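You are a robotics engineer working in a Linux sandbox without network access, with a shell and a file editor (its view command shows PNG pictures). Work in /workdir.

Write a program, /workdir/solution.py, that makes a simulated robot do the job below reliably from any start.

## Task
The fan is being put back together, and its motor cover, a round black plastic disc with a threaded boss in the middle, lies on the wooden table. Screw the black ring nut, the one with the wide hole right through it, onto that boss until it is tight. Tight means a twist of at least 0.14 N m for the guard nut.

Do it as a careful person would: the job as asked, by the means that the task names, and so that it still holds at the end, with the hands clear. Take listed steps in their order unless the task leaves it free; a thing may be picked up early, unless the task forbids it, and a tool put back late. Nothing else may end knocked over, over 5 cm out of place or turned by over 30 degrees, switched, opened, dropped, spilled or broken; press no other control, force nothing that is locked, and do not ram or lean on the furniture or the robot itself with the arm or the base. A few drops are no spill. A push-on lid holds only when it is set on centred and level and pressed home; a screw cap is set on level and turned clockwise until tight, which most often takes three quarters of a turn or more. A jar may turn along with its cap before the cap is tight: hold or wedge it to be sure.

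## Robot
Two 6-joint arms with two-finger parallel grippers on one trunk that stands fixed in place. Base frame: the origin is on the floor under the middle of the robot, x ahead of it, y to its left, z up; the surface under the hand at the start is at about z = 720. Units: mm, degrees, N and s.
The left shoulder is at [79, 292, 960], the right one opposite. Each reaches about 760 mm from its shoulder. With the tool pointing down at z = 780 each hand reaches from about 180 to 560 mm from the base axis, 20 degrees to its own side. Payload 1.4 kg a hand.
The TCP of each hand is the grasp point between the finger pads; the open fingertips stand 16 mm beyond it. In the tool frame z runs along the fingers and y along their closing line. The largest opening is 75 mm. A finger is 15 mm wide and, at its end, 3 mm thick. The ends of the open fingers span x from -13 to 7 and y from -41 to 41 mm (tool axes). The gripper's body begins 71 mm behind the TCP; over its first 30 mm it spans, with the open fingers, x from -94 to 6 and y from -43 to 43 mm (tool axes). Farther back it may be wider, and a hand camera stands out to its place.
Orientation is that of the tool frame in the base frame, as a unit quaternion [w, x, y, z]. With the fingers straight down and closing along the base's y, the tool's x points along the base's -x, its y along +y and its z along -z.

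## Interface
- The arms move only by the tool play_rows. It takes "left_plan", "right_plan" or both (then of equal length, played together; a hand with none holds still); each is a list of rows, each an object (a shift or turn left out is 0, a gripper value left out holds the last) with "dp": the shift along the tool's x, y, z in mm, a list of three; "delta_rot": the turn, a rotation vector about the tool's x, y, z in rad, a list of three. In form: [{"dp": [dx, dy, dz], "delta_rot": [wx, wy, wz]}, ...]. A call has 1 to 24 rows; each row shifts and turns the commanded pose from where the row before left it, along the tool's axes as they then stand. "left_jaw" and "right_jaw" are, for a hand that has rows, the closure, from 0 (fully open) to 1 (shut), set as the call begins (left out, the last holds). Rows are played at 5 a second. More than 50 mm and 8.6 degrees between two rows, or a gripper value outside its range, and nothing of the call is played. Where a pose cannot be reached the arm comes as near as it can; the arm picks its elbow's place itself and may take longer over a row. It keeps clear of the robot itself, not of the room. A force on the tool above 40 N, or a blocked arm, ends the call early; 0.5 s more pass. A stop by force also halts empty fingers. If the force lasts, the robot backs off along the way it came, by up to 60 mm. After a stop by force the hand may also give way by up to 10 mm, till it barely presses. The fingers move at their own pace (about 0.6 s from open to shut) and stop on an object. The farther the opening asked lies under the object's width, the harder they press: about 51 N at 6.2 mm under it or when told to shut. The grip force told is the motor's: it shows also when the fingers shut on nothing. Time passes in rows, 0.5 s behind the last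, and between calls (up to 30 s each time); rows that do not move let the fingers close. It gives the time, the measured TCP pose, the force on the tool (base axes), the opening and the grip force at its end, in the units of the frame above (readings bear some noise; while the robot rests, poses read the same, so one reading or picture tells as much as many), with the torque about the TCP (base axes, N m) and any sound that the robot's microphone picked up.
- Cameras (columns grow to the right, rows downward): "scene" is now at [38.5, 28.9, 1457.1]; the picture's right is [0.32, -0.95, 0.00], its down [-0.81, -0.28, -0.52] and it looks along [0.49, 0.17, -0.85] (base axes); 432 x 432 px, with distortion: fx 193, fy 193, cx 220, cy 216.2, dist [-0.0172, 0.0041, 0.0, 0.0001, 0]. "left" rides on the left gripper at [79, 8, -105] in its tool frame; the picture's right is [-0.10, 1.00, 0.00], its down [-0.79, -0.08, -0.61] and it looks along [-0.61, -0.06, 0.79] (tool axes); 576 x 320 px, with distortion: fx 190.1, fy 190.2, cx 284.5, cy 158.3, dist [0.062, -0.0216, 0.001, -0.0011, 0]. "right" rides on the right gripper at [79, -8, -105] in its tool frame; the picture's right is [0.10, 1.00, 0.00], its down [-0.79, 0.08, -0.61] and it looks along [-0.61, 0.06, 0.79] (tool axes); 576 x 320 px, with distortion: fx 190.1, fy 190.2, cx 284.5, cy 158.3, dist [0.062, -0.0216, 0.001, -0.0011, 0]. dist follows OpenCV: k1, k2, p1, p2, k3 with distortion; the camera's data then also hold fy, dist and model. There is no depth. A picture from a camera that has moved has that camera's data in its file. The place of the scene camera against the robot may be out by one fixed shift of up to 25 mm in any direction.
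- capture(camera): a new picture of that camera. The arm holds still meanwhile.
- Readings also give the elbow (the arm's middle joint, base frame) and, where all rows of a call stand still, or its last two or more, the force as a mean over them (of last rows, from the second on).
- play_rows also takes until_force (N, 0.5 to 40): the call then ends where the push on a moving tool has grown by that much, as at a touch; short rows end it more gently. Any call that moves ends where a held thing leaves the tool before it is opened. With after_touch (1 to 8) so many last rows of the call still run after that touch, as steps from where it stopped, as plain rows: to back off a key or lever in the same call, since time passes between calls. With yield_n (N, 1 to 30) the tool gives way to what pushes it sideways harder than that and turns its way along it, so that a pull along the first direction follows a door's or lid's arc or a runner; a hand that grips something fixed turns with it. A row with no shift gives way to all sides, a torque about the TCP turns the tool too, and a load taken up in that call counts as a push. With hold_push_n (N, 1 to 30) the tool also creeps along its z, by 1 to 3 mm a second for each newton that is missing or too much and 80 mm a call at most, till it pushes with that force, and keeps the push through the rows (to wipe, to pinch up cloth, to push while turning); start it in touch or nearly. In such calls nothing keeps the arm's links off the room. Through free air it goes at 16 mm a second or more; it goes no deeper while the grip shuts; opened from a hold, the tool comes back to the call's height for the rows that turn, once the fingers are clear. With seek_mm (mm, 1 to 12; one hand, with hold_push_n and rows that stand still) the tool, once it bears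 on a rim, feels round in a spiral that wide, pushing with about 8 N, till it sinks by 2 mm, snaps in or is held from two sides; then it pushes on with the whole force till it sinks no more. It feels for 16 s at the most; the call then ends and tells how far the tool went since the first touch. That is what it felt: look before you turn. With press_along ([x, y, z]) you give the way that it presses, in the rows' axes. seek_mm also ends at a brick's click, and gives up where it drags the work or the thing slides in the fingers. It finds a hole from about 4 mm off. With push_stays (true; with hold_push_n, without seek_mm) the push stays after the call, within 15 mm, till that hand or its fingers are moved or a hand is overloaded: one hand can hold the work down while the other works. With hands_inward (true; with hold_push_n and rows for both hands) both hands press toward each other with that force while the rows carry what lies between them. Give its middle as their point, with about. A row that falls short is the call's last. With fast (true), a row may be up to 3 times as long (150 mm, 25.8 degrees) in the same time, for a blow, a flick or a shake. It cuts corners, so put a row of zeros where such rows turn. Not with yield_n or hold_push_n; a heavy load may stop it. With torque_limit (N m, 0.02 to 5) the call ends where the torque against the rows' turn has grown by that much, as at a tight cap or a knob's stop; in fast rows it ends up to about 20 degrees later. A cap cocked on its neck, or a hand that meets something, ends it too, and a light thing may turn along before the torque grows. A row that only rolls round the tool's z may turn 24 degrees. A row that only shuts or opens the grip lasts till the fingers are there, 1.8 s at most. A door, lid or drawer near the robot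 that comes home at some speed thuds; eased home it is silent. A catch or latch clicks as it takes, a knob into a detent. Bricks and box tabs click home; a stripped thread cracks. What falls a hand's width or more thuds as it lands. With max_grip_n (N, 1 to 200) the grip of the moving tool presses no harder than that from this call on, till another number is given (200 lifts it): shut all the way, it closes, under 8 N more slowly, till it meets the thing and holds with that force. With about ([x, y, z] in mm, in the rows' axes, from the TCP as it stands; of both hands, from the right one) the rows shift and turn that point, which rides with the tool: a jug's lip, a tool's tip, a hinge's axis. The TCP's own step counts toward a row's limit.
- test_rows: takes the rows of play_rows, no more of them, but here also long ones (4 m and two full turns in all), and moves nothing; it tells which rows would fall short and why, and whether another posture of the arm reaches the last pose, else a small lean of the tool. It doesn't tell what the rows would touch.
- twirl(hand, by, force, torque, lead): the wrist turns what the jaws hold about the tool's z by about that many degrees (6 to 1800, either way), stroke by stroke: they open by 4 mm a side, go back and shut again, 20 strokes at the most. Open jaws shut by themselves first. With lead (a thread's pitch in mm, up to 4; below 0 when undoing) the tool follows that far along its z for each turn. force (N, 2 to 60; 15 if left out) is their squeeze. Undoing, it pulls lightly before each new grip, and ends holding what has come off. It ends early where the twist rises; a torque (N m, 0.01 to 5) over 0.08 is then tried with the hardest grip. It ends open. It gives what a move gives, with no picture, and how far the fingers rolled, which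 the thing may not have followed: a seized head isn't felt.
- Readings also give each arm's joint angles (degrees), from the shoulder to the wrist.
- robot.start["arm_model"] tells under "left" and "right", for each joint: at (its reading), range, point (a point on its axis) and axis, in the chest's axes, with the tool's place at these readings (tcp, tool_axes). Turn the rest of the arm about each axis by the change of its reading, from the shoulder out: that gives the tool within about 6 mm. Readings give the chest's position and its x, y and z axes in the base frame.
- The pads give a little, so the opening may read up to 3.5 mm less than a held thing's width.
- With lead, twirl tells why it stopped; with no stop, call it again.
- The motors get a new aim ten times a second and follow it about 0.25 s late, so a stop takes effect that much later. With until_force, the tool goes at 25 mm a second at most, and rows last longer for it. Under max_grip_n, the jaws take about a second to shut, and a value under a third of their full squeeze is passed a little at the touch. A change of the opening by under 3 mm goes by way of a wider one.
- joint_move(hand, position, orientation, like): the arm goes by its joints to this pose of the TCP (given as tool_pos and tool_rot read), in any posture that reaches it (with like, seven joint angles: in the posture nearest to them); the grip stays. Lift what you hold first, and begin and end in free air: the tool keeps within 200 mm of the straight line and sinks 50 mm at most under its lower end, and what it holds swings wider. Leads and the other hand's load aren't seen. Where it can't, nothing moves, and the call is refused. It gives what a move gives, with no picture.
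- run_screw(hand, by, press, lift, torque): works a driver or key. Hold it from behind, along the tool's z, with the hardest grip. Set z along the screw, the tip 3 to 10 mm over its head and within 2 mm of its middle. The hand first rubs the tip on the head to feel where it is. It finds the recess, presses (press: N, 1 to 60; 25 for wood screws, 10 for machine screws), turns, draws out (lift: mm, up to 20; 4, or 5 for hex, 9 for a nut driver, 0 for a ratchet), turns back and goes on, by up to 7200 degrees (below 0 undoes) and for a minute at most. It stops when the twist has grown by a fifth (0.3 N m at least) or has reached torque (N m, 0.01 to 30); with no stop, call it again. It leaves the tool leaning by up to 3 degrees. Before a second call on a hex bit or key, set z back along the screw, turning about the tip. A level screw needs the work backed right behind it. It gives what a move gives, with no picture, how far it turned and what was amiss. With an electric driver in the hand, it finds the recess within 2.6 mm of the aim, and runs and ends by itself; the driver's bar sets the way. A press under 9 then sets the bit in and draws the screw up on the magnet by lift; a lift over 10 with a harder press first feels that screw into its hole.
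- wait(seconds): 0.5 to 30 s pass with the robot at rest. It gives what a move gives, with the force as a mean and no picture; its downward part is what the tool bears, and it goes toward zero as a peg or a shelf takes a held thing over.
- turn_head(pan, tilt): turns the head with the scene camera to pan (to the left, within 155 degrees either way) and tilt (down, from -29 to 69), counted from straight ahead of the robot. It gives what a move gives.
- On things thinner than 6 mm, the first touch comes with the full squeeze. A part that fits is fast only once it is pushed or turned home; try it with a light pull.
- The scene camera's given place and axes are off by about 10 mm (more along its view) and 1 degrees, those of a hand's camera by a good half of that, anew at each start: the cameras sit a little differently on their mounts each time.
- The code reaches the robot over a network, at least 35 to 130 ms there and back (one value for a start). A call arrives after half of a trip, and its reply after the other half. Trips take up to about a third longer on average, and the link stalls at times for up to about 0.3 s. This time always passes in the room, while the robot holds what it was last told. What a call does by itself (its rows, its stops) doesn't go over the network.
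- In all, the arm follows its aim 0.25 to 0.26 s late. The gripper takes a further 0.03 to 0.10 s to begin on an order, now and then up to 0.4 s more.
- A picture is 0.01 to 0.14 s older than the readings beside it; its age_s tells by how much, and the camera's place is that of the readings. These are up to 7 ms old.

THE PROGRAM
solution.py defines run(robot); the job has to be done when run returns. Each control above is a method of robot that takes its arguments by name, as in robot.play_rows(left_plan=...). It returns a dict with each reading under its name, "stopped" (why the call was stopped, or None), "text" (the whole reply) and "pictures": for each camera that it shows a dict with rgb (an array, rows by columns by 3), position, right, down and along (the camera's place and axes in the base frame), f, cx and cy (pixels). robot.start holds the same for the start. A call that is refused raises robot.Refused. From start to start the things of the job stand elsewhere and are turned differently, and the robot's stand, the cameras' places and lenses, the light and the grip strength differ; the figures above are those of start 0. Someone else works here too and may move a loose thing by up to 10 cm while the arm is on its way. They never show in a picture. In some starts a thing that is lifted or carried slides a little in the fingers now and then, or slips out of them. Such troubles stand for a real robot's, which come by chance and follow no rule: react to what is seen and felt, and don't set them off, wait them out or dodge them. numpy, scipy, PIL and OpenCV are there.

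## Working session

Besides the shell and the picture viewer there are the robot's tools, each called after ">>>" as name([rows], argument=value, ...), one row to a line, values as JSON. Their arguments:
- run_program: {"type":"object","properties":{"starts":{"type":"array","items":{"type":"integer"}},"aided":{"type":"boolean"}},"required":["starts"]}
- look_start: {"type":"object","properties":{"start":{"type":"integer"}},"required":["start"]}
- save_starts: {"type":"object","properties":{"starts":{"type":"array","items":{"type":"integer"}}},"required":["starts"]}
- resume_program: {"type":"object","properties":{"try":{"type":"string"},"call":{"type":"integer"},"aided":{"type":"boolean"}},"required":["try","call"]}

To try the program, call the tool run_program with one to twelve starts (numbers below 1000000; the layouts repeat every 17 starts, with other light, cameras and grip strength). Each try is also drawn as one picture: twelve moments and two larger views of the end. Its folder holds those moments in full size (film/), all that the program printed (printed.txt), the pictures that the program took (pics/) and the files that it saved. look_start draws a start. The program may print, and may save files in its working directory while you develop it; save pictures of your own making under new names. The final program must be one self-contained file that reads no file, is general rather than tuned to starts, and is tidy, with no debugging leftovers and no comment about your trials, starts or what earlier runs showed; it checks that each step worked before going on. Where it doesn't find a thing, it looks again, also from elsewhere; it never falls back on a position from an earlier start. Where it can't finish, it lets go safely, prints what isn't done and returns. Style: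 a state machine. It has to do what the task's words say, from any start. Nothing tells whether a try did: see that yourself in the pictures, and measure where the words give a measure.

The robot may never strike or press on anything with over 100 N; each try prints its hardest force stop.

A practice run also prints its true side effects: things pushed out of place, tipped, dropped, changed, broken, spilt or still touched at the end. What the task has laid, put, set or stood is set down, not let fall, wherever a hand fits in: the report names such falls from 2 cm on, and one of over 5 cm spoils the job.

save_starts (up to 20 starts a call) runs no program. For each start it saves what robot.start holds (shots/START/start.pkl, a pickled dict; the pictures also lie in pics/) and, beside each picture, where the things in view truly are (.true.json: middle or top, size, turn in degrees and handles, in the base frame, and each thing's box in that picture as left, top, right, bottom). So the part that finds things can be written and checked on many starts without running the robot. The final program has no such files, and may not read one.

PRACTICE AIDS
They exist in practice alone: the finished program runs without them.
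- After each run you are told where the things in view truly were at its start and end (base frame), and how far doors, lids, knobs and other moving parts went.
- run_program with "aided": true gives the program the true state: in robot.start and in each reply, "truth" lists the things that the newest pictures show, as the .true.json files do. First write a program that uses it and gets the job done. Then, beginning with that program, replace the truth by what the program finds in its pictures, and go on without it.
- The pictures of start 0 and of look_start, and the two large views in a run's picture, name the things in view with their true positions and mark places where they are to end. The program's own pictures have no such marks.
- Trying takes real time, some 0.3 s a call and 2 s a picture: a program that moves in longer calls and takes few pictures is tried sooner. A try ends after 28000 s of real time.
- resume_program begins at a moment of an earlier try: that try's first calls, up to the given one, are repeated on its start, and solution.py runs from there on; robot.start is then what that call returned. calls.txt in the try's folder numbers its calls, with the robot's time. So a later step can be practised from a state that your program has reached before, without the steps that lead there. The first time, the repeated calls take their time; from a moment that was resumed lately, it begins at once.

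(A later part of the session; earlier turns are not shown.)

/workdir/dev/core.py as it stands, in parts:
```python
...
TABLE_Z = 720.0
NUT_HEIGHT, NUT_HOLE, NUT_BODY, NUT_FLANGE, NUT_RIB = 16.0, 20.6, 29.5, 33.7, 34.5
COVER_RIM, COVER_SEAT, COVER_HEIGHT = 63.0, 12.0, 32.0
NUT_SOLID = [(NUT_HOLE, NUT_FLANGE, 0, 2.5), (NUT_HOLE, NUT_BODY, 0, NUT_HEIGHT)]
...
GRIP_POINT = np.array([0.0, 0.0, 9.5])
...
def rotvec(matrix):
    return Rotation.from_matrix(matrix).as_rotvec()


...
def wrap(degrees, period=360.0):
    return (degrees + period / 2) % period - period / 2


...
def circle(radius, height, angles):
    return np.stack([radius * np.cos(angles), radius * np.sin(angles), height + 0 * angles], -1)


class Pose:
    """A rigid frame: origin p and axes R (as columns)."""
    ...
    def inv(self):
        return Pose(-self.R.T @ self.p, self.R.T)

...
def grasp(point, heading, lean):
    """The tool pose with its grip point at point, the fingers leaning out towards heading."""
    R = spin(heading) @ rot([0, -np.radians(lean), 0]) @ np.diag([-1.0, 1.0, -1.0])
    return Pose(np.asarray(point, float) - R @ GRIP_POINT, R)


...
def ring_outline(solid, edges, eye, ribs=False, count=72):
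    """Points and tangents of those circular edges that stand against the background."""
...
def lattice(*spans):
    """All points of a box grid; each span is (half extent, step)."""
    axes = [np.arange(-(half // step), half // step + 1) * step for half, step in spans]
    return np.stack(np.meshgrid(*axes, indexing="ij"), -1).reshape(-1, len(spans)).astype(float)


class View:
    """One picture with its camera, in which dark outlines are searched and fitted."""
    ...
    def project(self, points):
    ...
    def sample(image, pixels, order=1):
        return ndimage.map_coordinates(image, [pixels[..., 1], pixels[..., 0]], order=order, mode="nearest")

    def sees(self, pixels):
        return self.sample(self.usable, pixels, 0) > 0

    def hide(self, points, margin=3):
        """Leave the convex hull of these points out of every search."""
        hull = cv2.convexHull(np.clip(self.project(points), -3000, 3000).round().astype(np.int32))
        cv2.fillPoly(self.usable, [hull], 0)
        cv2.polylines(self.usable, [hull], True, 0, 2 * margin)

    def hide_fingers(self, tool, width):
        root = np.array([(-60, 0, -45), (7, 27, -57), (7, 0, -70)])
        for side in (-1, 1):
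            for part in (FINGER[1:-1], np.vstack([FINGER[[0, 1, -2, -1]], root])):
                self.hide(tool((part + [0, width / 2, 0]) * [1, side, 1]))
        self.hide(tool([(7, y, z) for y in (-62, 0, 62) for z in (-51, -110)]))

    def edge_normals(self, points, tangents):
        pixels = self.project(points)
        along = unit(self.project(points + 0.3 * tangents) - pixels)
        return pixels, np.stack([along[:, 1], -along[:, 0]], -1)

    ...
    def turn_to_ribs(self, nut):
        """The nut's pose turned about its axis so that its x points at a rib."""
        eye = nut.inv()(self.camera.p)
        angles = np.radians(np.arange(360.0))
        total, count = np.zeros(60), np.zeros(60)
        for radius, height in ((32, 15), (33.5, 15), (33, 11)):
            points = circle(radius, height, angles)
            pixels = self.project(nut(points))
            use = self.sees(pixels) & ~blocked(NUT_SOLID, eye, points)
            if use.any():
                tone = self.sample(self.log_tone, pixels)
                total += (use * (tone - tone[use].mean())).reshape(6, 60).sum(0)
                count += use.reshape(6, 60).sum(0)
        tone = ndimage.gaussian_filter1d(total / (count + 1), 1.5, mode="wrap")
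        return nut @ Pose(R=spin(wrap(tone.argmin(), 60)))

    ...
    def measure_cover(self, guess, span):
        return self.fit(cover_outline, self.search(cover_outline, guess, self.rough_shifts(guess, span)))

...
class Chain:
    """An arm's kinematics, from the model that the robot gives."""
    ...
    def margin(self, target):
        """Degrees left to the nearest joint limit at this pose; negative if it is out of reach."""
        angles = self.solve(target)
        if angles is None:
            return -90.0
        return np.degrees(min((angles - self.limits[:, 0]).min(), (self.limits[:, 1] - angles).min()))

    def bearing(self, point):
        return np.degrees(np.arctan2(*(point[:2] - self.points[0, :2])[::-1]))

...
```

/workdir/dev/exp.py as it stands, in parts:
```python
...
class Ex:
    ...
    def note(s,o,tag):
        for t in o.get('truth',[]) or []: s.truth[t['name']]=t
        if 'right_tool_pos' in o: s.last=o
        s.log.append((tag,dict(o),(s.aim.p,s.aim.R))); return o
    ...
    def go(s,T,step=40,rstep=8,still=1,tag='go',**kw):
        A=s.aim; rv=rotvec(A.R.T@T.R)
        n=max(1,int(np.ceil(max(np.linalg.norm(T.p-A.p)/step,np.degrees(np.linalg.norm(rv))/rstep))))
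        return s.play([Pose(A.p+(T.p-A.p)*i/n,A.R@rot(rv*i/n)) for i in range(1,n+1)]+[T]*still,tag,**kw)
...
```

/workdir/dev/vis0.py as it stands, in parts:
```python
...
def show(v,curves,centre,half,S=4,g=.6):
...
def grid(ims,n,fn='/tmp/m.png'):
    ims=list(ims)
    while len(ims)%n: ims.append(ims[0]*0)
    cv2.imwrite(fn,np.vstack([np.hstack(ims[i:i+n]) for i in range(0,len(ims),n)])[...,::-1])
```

```bash
cd /workdir/dev; cat > s1.py <<'E'
from core import *
import pickle, json, time
np.set_printoptions(precision=2,suppress=True,linewidth=170)
A=np.radians(np.arange(0,360,30.))
MARKS={'guard nut':(circle(25,10,A),circle(46,6,A),np.array([[0,0,8.]])),
 'motor cover':(np.vstack([circle(52,1,A),circle(28,12,A[::2])]),circle(74,1,A),None)}
def spot(v,dark,around,hole):
    places=lattice((330,4),(520,4),(0,1))+(480,0,TABLE_Z)
    places=places[v.sees(v.project(places))]
    tones=lambda pts:np.sort(v.sample(v.log_tone,v.project(places[:,None]+pts)),1)
    light=tones(around)[:,2]
    if hole is not None: light=np.minimum(light,tones(hole)[:,0])
    d=tones(dark)
    return places,light-d[:,-len(dark)//6]
for s in range(40):
    st=pickle.load(open(f'../shots/{s}/start.pkl','rb')); pic=st['pictures']['scene']; v=View(pic)
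    t={o['name']:o for o in json.load(open(f'../shots/{s}/pics/000_scene.true.json'))}
    print(s,pic['f'],pic['rgb'].shape,st['pictures']['right']['f'],end=' ')
    for n in MARKS:
        t0=time.time();P,S=spot(v,*MARKS[n])
        if n not in t: print(n,'none %.2f'%S.max(),end=' | ');continue
        near=np.linalg.norm(P[:,:2]-t[n]['centre'][:2],axis=1)<60
        print(n[:5],'%.2f'%S[near].max(),(P[near][S[near].argmax()][:2]-t[n]['centre'][:2]).round(),'other %.2f'%S[~near].max(),P[~near][S[~near].argmax()][:2],end=' | ')
    print('%.2f'%(time.time()-t0))
E
python3 s1.py
```

```text
Traceback (most recent call last):
  File "/workdir/dev/s1.py", line 17, in <module>
    t={o['name']:o for o in json.load(open(f'../shots/{s}/pics/000_scene.true.json'))}
       ~^^^^^^^^
TypeError: string indices must be integers, not 'str'
```

```bash
cd /workdir/dev; sed -i "s|true.json'))}|true.json'))['things']}|" s1.py; python3 s1.py
```

```text
0 193.0 (432, 432, 3) 190.1 guard 0.64 [22.  3.] other 0.00 [636. 272.] | motor 1.17 [16.  5.] other 0.01 [704. 504.] | 0.16
1 188.1 (432, 432, 3) 190.1 guard 0.65 [-18.   7.] other -0.00 [704.  52.] | motor 0.84 [-11.  -2.] other 0.07 [444. 436.] | 0.14
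2 217.3 (432, 432, 3) 190.1 guard -0.00 [10. 22.] other 0.01 [ 448. -336.] | motor 1.17 [ 9. 22.] other 0.05 [684.  32.] | 0.13
3 209.2 (432, 432, 3) 190.1 guard 0.41 [-22.  -9.] other -0.00 [ 800. -516.] | motor 0.99 [-11.  -7.] other 0.05 [456. 412.] | 0.13
4 210.1 (432, 432, 3) 190.1 guard 0.38 [-10. -17.] other 0.01 [ 596. -336.] | motor 1.19 [  3. -21.] other 0.07 [468. 412.] | 0.12
5 225.4 (432, 432, 3) 190.1 guard 0.46 [22.  7.] other 0.03 [548. 252.] | motor 1.02 [33.  4.] other 0.15 [500. 448.] | 0.13
6 179.1 (432, 432, 3) 190.1 guard 0.55 [6. 0.] other 0.01 [732. 108.] | motor 1.07 [11. -1.] other 0.11 [152. 332.] | 0.13
7 197.6 (432, 432, 3) 190.1 guard 0.44 [18. 27.] other 0.01 [320. 400.] | motor 1.11 [24. 30.] other 0.17 [500. 480.] | 0.14
8 178.9 (432, 432, 3) 190.1 guard 0.65 [-10.  27.] other 0.01 [288. 388.] | motor 1.02 [-5. 26.] other 0.08 [464. 468.] | 0.20
9 208.1 (432, 432, 3) 190.1 guard 0.27 [14. 19.] other 0.02 [784. 120.] | motor 1.03 [22. 17.] other 0.10 [484. 456.] | 0.13
10 203.7 (432, 432, 3) 190.1 guard 0.58 [-18.   7.] other 0.01 [ 304. -344.] | motor 0.86 [ 2. 10.] other 0.00 [508. 372.] | 0.13
11 185.3 (432, 432, 3) 190.1 guard 0.59 [-18.  -1.] other 0.01 [ 584. -376.] | motor 0.98 [-11.   2.] other 0.03 [724. 500.] | 0.12
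12 169.7 (432, 432, 3) 190.1 guard 0.42 [18. 19.] other 0.04 [ 688. -256.] | motor 1.03 [11. 29.] other 0.09 [504. 492.] | 0.12
13 181.1 (432, 432, 3) 190.1 guard -0.07 [ -5. -38.] other 0.07 [ 740. -248.] | motor 0.90 [ -2. -14.] other 0.07 [564. 180.] | 0.13
14 198.7 (432, 432, 3) 190.1 guard 0.53 [10. 11.] other -0.00 [ 288. -504.] | motor 0.90 [12. 18.] other 0.08 [432. 488.] | 0.12
15 214.2 (432, 432, 3) 190.1 guard 0.58 [ 2. 23.] other 0.03 [580. 252.] | motor 1.13 [ 8. 20.] other 0.08 [468. 460.] | 0.11
16 205.5 (432, 432, 3) 190.1 guard 0.22 [-2. -1.] other 0.02 [ 464. -352.] | motor 1.06 [8. 2.] other 0.11 [428. 480.] | 0.12
17 189.6 (432, 432, 3) 190.1 guard 0.24 [18. 19.] other 0.02 [544. 288.] | motor 0.97 [24. 17.] other 0.04 [ 624. -272.] | 0.14
18 181.1 (432, 432, 3) 190.1 guard 0.61 [ 2. 11.] other 0.05 [512. 128.] | motor 0.89 [ 5. -2.] other 0.08 [460. 444.] | 0.11
19 231.2 (432, 432, 3) 190.1 guard 0.04 [-14.  18.] other 0.33 [ 800. -292.] | motor 1.20 [-7. 10.] other 0.07 [680.  24.] | 0.11
20 168.4 (432, 432, 3) 190.1 guard -0.02 [ 10. -21.] other 0.05 [420. 300.] | motor 1.00 [-7.  9.] other 0.06 [460. 440.] | 0.12
21 196.6 (432, 432, 3) 190.1 guard 0.58 [-14.   3.] other -0.01 [752. 472.] | motor 1.19 [-1.  3.] other 0.03 [ 492. -360.] | 0.14
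22 219.2 (432, 432, 3) 190.1 guard 0.71 [14. -5.] other 0.02 [312. 360.] | motor 1.02 [17. -4.] other 0.11 [488. 440.] | 0.12
23 180.7 (432, 432, 3) 190.1 guard -0.01 [6. 4.] other 0.06 [468. 400.] | motor 0.99 [ 3. 11.] other 0.01 [784. -72.] | 0.13
24 187.6 (432, 432, 3) 190.1 guard 0.27 [10. 15.] other 0.00 [548. 204.] | motor 0.97 [16. 14.] other 0.02 [572. 184.] | 0.13
25 192.7 (432, 432, 3) 190.1 guard 0.69 [  2. -13.] other 0.01 [456. 288.] | motor 1.08 [  7. -10.] other 0.01 [ 368. -400.] | 0.12
26 190.1 (432, 432, 3) 190.1 guard 0.23 [-10. -21.] other 0.02 [300. 340.] | motor 1.16 [ -2. -19.] other 0.05 [464. 408.] | 0.16
27 213.6 (432, 432, 3) 190.1 guard 0.34 [ -6. -25.] other 0.01 [516. 176.] | motor 0.91 [ 14. -26.] other 0.12 [484. 408.] | 0.12
28 216.6 (432, 432, 3) 190.1 guard 0.17 [  6. -13.] other 0.02 [ 684. -328.] | motor 0.99 [ 17. -14.] other 0.11 [476. 412.] | 0.14
29 181.2 (432, 432, 3) 190.1 guard 0.59 [30. -6.] other 0.03 [500. 248.] | motor 0.97 [28. -3.] other 0.11 [152. 312.] | 0.14
30 171.7 (432, 432, 3) 190.1 guard 0.43 [ 7. 14.] other 0.00 [696.   8.] | motor 0.96 [ 6. 14.] other 0.00 [ 776. -496.] | 0.12
31 205.4 (432, 432, 3) 190.1 guard -0.05 [42. -5.] other 0.01 [608. 368.] | motor 0.93 [20. 14.] other 0.12 [152. 344.] | 0.11
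32 178.7 (432, 432, 3) 190.1 guard 0.36 [ 6. 11.] other 0.05 [708. 468.] | motor 1.15 [12.  8.] other 0.01 [412. 132.] | 0.12
33 222.1 (432, 432, 3) 190.1 guard 0.32 [-26.   3.] other 0.00 [ 620. -340.] | motor 0.99 [-12.  -2.] other 0.13 [404. 456.] | 0.12
34 209.7 (432, 432, 3) 190.1 guard 0.57 [  2. -13.] other 0.01 [332.   0.] | motor 1.16 [ 12. -15.] other 0.01 [668. 164.] | 0.12
35 231.8 (432, 432, 3) 190.1 guard 0.73 [-2. 11.] other 0.01 [ 308. -332.] | motor 0.85 [13. 14.] other 0.09 [556. 224.] | 0.14
36 178.3 (432, 432, 3) 190.1 guard -0.07 [ 14. -42.] other 0.04 [476. 320.] | motor 0.48 [-19. -22.] other 0.04 [668.  -8.] | 0.11
37 225.0 (432, 432, 3) 190.1 guard 0.72 [-22.  15.] other -0.00 [796.  16.] | motor 0.98 [-11.  21.] other 0.14 [452. 448.] | 0.12
38 181.3 (432, 432, 3) 190.1 guard 0.28 [ 2. 19.] other -0.00 [ 744. -488.] | motor 1.11 [11. 15.] other 0.08 [476. 444.] | 0.11
39 171.7 (432, 432, 3) 190.1 guard 0.37 [-18.  -9.] other 0.03 [ 496. -344.] | motor 1.03 [-11.  -8.] other 0.16 [440. 420.] | 0.11
```

```bash
cd /workdir/dev; cat > s2.py <<'E'
from core import *
from vis0 import show, grid
import pickle, json
ims=[]
for s in (2,13,19,20,23,31,36,28,16,17,26,9):
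    st=pickle.load(open(f'../shots/{s}/start.pkl','rb')); v=View(st['pictures']['scene'])
    t={o['name']:o for o in json.load(open(f'../shots/{s}/pics/000_scene.true.json'))['things']}
    ims.append(show(v,[],v.project(np.array(t['guard nut']['centre'],float)),24,5,.9))
grid(ims,6)
E
python3 s2.py
```

```text
(no output)
```

View /tmp/m.png

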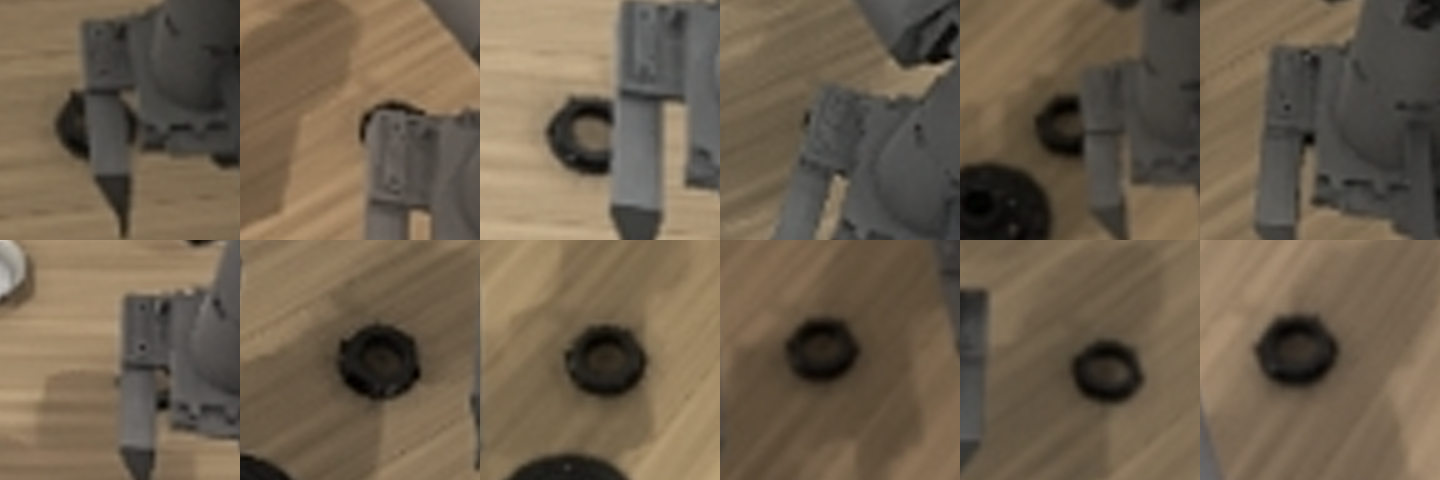

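```bash
cd /workdir; grep -h -i "meet\|reach" runs/007_start*/printed.txt | cut -c1-420 | head -8; cd dev; sed -i 's/= 16.0, 20.6, 29.5, 33.7, 34.5/= 15.5, 20.0, 28.6, 32.7, 33.5/; s/((32, 15), (33.5, 15), (33, 11))/((31, 14.5), (32.5, 14.5), (32, 11))/' core.py; cat > h1.py <<'E'
from core import *
import pickle,re
np.set_printoptions(precision=2,suppress=True,linewidth=170)
log=pickle.load(open('../runs/008_start0/log.pkl','rb'))
st=eval([l for l in open('../runs/008_start0/printed.txt') if l.startswith('STATE')][0][6:])
mount,held,cover,aim=[Pose(*s) for s in st]
for tag,o,aim in log:
    if 'right_tool_pos' in o:
        q=o['right_tool_rot']; T=Pose(o['right_tool_pos'],Rotation.from_quat(q[1:]+q[:1]).as_matrix()); w=o['right_width']
    if tag=='cover':
        v=View(o['pictures']['right'],mount); v.hide_fingers(T,w); u=v.usable.copy(); a=np.linspace(0,6.28,24)
        v.hide(cover(np.vstack([circle(35,12,a),circle(35,38,a)])))
        cover,sup,vis=v.measure_cover(cover,15); v.usable=u
        v.hide(cover(circle(63,2,a)),2)
        hs=np.arange(10,36,.25); sc=[]
        for h in hs:
            P=cover@Pose((0,0,h)); pts,tn=ring_outline(NUT_SOLID,[(NUT_BODY,NUT_HEIGHT,1)],P.inv()(v.camera.p),count=120)
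            px,n=v.edge_normals(P(pts),tn@P.R.T); step=v.sample(v.log_tone,px+n)-v.sample(v.log_tone,px-n)
            sc.append((np.maximum(step,0)*v.sees(px)).sum())
        t={x['name']:x for x in o['truth']}['guard nut']; h=hs[np.argmax(sc)]
        n=v.turn_to_ribs(cover@Pose((0,0,h)))
        print('grip h %.1f w %.0f'%(cover.inv()(T(GRIP_POINT))[2],w),'sup %.2f'%sup,'h',h,'%.1f'%max(sc),'true',t['centre'][2]-728,'rib %.1f'%wrap(np.degrees(np.arctan2(n.R[1,0],n.R[0,0]))-t['yaw'],60))
print(o['pictures']['right'].keys() if o.get('pictures') else '', log[-2][1].keys())
E
python3 h1.py
```

```text
grip h 79.7 w 75 sup 0.27 h 23.5 0.2 true 21.0 rib 15.0
grip h 63.2 w 59 sup 0.37 h 26.75 7.3 true 21.0 rib -24.2
grip h 63.9 w 59 sup 0.07 h 32.25 3.2 true 20.0 rib 11.5
grip h 83.0 w 75 sup 0.19 h 24.0 3.3 true 20.0 rib 15.3
grip h 102.4 w 75 sup 0.54 h 10.0 0.0 true 20.0 rib -17.7
grip h 59.8 w 59 sup 0.46 h 35.75 11.5 true 20.0 rib 3.4
grip h 50.9 w 59 sup 0.43 h 33.5 6.5 true 19.0 rib 24.6
grip h 45.1 w 75 sup 0.44 h 35.75 19.0 true 19.0 rib -20.0
grip h 56.3 w 75 sup 0.88 h 19.75 8.7 true 19.0 rib 1.1
grip h 29.9 w 59 sup 1.00 h 18.25 33.3 true 19.0 rib 1.1
grip h 28.4 w 59 sup 1.00 h 17.0 26.5 true 17.0 rib 0.1
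grip h 28.4 w 74 sup 1.00 h 17.0 25.0 true 17.0 rib 2.1
grip h 54.8 w 74 sup 1.00 h 18.75 4.8 true 17.0 rib 1.1
grip h 26.5 w 59 sup 1.00 h 16.75 35.4 true 17.0 rib 0.1
grip h 24.8 w 59 sup 1.00 h 15.5 26.4 true 16.0 rib 0.1
grip h 25.0 w 74 sup 1.00 h 15.5 25.6 true 16.0 rib 1.1
grip h 53.3 w 74 sup 1.00 h 18.25 2.9 true 16.0 rib 0.1
grip h 25.4 w 59 sup 0.99 h 15.5 32.9 true 16.0 rib 1.1
grip h 24.0 w 59 sup 1.00 h 15.25 25.5 true 15.0 rib 1.1
grip h 24.3 w 75 sup 1.00 h 15.25 24.5 true 15.0 rib 2.1
grip h 52.2 w 75 sup 0.99 h 18.25 2.3 true 15.0 rib 1.1
grip h 25.9 w 59 sup 1.00 h 14.75 29.3 true 15.0 rib 0.1
grip h 25.8 w 59 sup 1.00 h 15.0 24.4 true 15.0 rib 1.1
grip h 24.5 w 75 sup 1.00 h 15.0 25.2 true 15.0 rib 1.1
grip h 53.0 w 75 sup 1.00 h 18.75 1.9 true 15.0 rib 1.1
grip h 25.4 w 59 sup 1.00 h 15.0 31.0 true 15.0 rib 1.1
grip h 24.9 w 59 sup 1.00 h 15.0 24.1 true 15.0 rib 0.1
grip h 23.8 w 75 sup 1.00 h 15.25 24.2 true 15.0 rib 1.1
grip h 52.7 w 75 sup 1.00 h 18.75 2.1 true 15.0 rib 1.1
grip h 22.6 w 59 sup 1.00 h 14.5 33.3 true 15.0 rib 0.1
grip h 22.0 w 59 sup 1.00 h 14.75 26.6 true 15.0 rib 0.1
grip h 22.2 w 75 sup 1.00 h 14.75 25.6 true 15.0 rib 1.1
grip h 52.2 w 75 sup 0.99 h 19.0 1.8 true 15.0 rib 0.1
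grip h 25.0 w 59 sup 1.00 h 14.75 31.8 true 15.0 rib 0.1
grip h 24.6 w 59 sup 1.00 h 15.0 24.5 true 15.0 rib 0.1
grip h 24.6 w 75 sup 1.00 h 14.75 24.2 true 15.0 rib 1.1
grip h 52.2 w 75 sup 1.00 h 19.5 1.7 true 15.0 rib 26.1
grip h 26.6 w 59 sup 1.00 h 14.75 29.7 true 15.0 rib 0.1
grip h 26.7 w 59 sup 1.00 h 15.0 23.1 true 15.0 rib 0.1
grip h 26.6 w 74 sup 1.00 h 15.0 21.9 true 15.0 rib 1.1
dict_keys(['position', 'right', 'down', 'along', 'f', 'cx', 'cy', 'fy', 'dist', 'model', 'age_s', 'rgb']) dict_keys(['stopped', 'text', 'time_s', 'left_tool_pos', 'left_tool_rot', 'left_force', 'left_mean force', 'left_torque', 'left_width', 'left_grip_force', 'left_joint angles', 'left_elbow', 'right_tool_pos', 'right_tool_rot', 'right_force', 'right_mean force', 'right_torque', 'right_width', 'right_grip_force', 'right_joint angles', 'right_elbow', "right joints allow a turn about the tool's z of", 'chest position', 'chest axes', 'head pan, tilt', 'truth', 'pictures'])
```

```bash
cd /workdir; ls runs/007_start3; for s in 0 3 5 7; do grep -v '^ *$' runs/007_start$s/printed.txt | cut -c1-250 | tail -4; done; grep -h -i "meet\|out of reach" runs/00*/printed.txt | cut -c1-600 | head -4
```

```text
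calls.txt
film
film.png
log.pkl
pics
printed.txt
solution.py
    [0.26 0.85 0.48 0.45 0.53 0.5 ]
    [ 0.17  0.44 -0.08 -0.11  0.3   0.34]
    [0.19 0.62 0.15 0.09 0.39 0.38]
  w [0.17 0.6  0.12 0.09 0.38 0.36]
    [0.23 0.8  0.65 0.47 0.16 0.31]
    [0.22 0.65 0.28 0.14 0.14 0.2 ]
    [0.21 0.92 0.64 0.42 0.36 0.32]
  w [0.17 0.9  0.64 0.45 0.34 0.28]
    [0.23 0.66 0.33 0.32 0.27 0.28]
    [0.25 0.83 0.58 0.57 0.46 0.29]
    [0.29 0.95 0.7  0.72 0.56 0.34]
  w [0.26 0.94 0.72 0.75 0.55 0.32]
    [0.21 0.57 0.18 0.1  0.04 0.21]
    [0.32 0.65 0.23 0.24 0.3  0.4 ]
    [0.21 0.89 0.54 0.53 0.03 0.16]
  w [0.22 0.75 0.35 0.36 0.19 0.22]
```

```bash
cd /workdir; cat dev/core.py dev/exp.py > solution.py; cat >> solution.py <<'E'
def run(robot):
    e=Ex(robot); e.go(grasp([300,-300,950],0,0))
    l=Ex(robot,'left'); l.go(grasp([300,300,950],0,0)); k=Chain(robot.start,'left')
    o=robot.turn_head(pan=0,tilt=60); print(o.keys(), o['pictures'].keys()); robot.capture(camera='scene')
    for p in ([267,42],[220,60],[200,100],[267,140],[300,100],[547,146],[600,100]):
      for lean in (14,26):
        p3=np.r_[p,745.]; b=k.bearing(p3); out=''
        for off in range(-120,121,20):
            T=grasp(p3,b+off,lean); d=l.aim.inv()@T
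            o=robot.test_rows(left_plan=[{'dp':d.p.tolist(),'delta_rot':rotvec(d.R).tolist()}])
            if off in(-120,0) and lean==14 and p[0] in(267,200): print({a:b for a,b in o.items() if a!='text'},o['text'])
            out+=' %4d%s'%(k.margin(T),'B' if 'body' in o['text'] else 'j' if 'joint' in o['text'] else ' ')
        print(p,lean,out)
E
```

```text
(no output)
```

>>> run_program(starts=[1])

```text
start 1: the program ran to its end; ended at 13 s after 186 calls; force stops 0; side effects: none; picture: runs/011_start1/film.png
truly, at the start (base frame, mm): motor cover middle [267.0, 42.0, 736.0], turned 91.0 degrees; grease brush middle [343.0, 272.0, 724.0], turned -45.0 degrees; guard nut middle [566.0, -71.0, 728.0], turned -45.0 degrees; spinner nut middle [481.0, 226.0, 733.0], turned -45.0 degrees; steel parts dish middle [537.0, 141.0, 733.0], turned -45.0 degrees; small oil cup middle [297.0, 368.0, 734.0], turned -45.0 degrees; rim ring clip middle [360.0, 479.0, 727.0], turned to 80.0 degrees (shut 0.0, open 80.0)
truly, at the end (base frame, mm): motor cover middle [267.0, 42.0, 736.0], turned 91.0 degrees; small oil cup middle [297.0, 368.0, 734.0], turned -45.0 degrees; grease brush middle [343.0, 272.0, 724.0], turned -45.0 degrees; spinner nut middle [481.0, 226.0, 733.0], turned -45.0 degrees; rim ring clip middle [360.0, 479.0, 727.0], turned to 80.0 degrees (shut 0.0, open 80.0); steel parts dish middle [537.0, 141.0, 733.0], turned -45.0 degrees; left table drawer middle [322.0, 120.0, 611.0], slid to 0.0 (shut 0.0, open 300.0); guard nut middle [566.0, -71.0, 728.0], turned -45.0 degrees
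truly, parts that move: rim ring clip turns from 0 (shut) to 80 (open) degrees: 80 at the start, 80 to 80 on the way, 80 at the end; left table drawer slides from 0 (shut) to 300 (open) mm: 0 at the start, 0 to 0 on the way, 0 at the end
e, 'left hand would fall short': "row 1 (row 1: the arm would meet the robot's body; short by 68.0 mm and 13.0 degrees; no clear posture reaches the last pose from here; it does with the tool turned by [6.0, 29.0, -5.0] degrees about the base axes)", 'pictures': {}} left hand would fall short: row 1 (row 1: the arm would meet the robot's body; short by 68.0 mm and 13.0 degrees; no clear posture reaches the last pose from here; it does with the tool turned by [6.0, 29.0, -5.0] degrees about the base axes)
[200, 100] 14    -2B   17B   32B   31B   30B   29B   29B   29B   30B   31B   32B   17B   -2B
[200, 100] 26   -12B    7B   29B   26B   21B   17B   16B   17B   21B   26B   29B    7B  -12B
{'stopped': None, 'left hand would fall short': 'row 1 (row 1: joint 6 at its end (1 is at the shoulder); short by 4.0 mm and 3.0 degrees; no clear posture reaches the last pose from here; it does with the tool turned by [14.0, -6.0, -3.0] degrees about the base axes)', 'pictures': {}} left hand would fall short: row 1 (row 1: joint 6 at its end (1 is at the shoulder); short by 4.0 mm and 3.0 degrees; no clear posture reaches the last pose from here; it does with the tool turned by [14.0, -6.0, -3.0] degrees about the base axes)
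{'stopped': None, 'left hand would fall short': "row 1 (row 1: the arm would meet the robot's body; short by 16.0 mm and 3.0 degrees; no clear posture reaches the last pose from here; it does with the tool turned by [-12.0, 9.0, -4.0] degrees about the base axes)", 'pictures': {}} left hand would fall short: row 1 (row 1: the arm would meet the robot's body; short by 16.0 mm and 3.0 degrees; no clear posture reaches the last pose from here; it does with the tool turned by [-12.0, 9.0, -4.0] degrees about the base axes)
[267, 140] 14    -2j   17    37    35    34    33    33B   33B   34B   35B   37B   17    -2j
[267, 140] 26   -11j    8    29    30    25    21    20B   21B   25B   30B   29B    8   -11j
[300, 100] 14    -2j   17    38    48    47    46    46    46    47    48    38    17    -2j
[300, 100] 26   -10j    9    31    42    37    33    32    33B   37B   42B   31     9   -10j
[547, 146] 14    -2j   17    22    26    29    31    32    31    29    26    23    17    -2j
[547, 146] 26   -90j    5    26    40    49    54    56    54    49    40    26     5   -90j
[600, 100] 14   -90j  -90j  -90   -90   -90   -90   -90   -90   -90   -90   -90   -90j  -90j
[600, 100] 26   -90j  -90j  -90   -90    11    21    24    21    11   -90   -90   -90j  -90j
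```

```bash
cd /workdir; grep -v "^{" runs/011_start1/printed.txt | cut -c1-330 | head -8;  grep "^{" runs/011_start1/printed.txt | sed -n 2p | cut -c1-300; ls runs/011_start1/pics
```

```text
go 1.7 [ 302.14 -300.9   952.  ] hd -0.1 e [ 2.1 -0.9  2. ] [ 0.  -0.2 -0.1] F [1.6, 0.8, 0.8] T [-0.01, -0.05, -0.06] w 74.8 0.0  
go 3.5 [301.52 298.7  947.7 ] hd 0.1 e [ 1.5 -1.4 -2.3] [ 0.6 -0.1  0.1] F [3.5, -0.5, 0.5] T [0.09, -0.01, 0.03] w 75.1 0.1  
dict_keys(['stopped', 'text', 'time_s', 'left_tool_pos', 'left_tool_rot', 'left_force', 'left_torque', 'left_width', 'left_grip_force', 'left_joint angles', 'left_elbow', 'right_tool_pos', 'right_tool_rot', 'right_force', 'right_torque', 'right_width', 'right_grip_force', 'right_joint angles', 'right_elbow', 'chest position', 'c
[267, 42] 14    -2j   17    38    53    52    51    51    51B   52B   53B   38B   17    -2j
[267, 42] 26   -10j   10    31    47    41    38    37    38B   41B   47B   31B   10B  -10j
[220, 60] 14    -2B   17B   38B   42B   41B   40B   40B   40B   41B   42B   38B   17B   -2B
[220, 60] 26   -10B    9B   30B   36B   31B   28B   26B   28B   31B   36B   30B    9B  -11B
[200, 100] 14    -2B   17B   32B   31B   30B   29B   29B   29B   30B   31B   32B   17B   -2B
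{'stopped': None, 'every row is in reach': '', 'pictures': {}} every row is in reach
000_left.json
000_left.png
000_right.json
000_right.png
000_scene.json
000_scene.png
004_scene.json
004_scene.png
```

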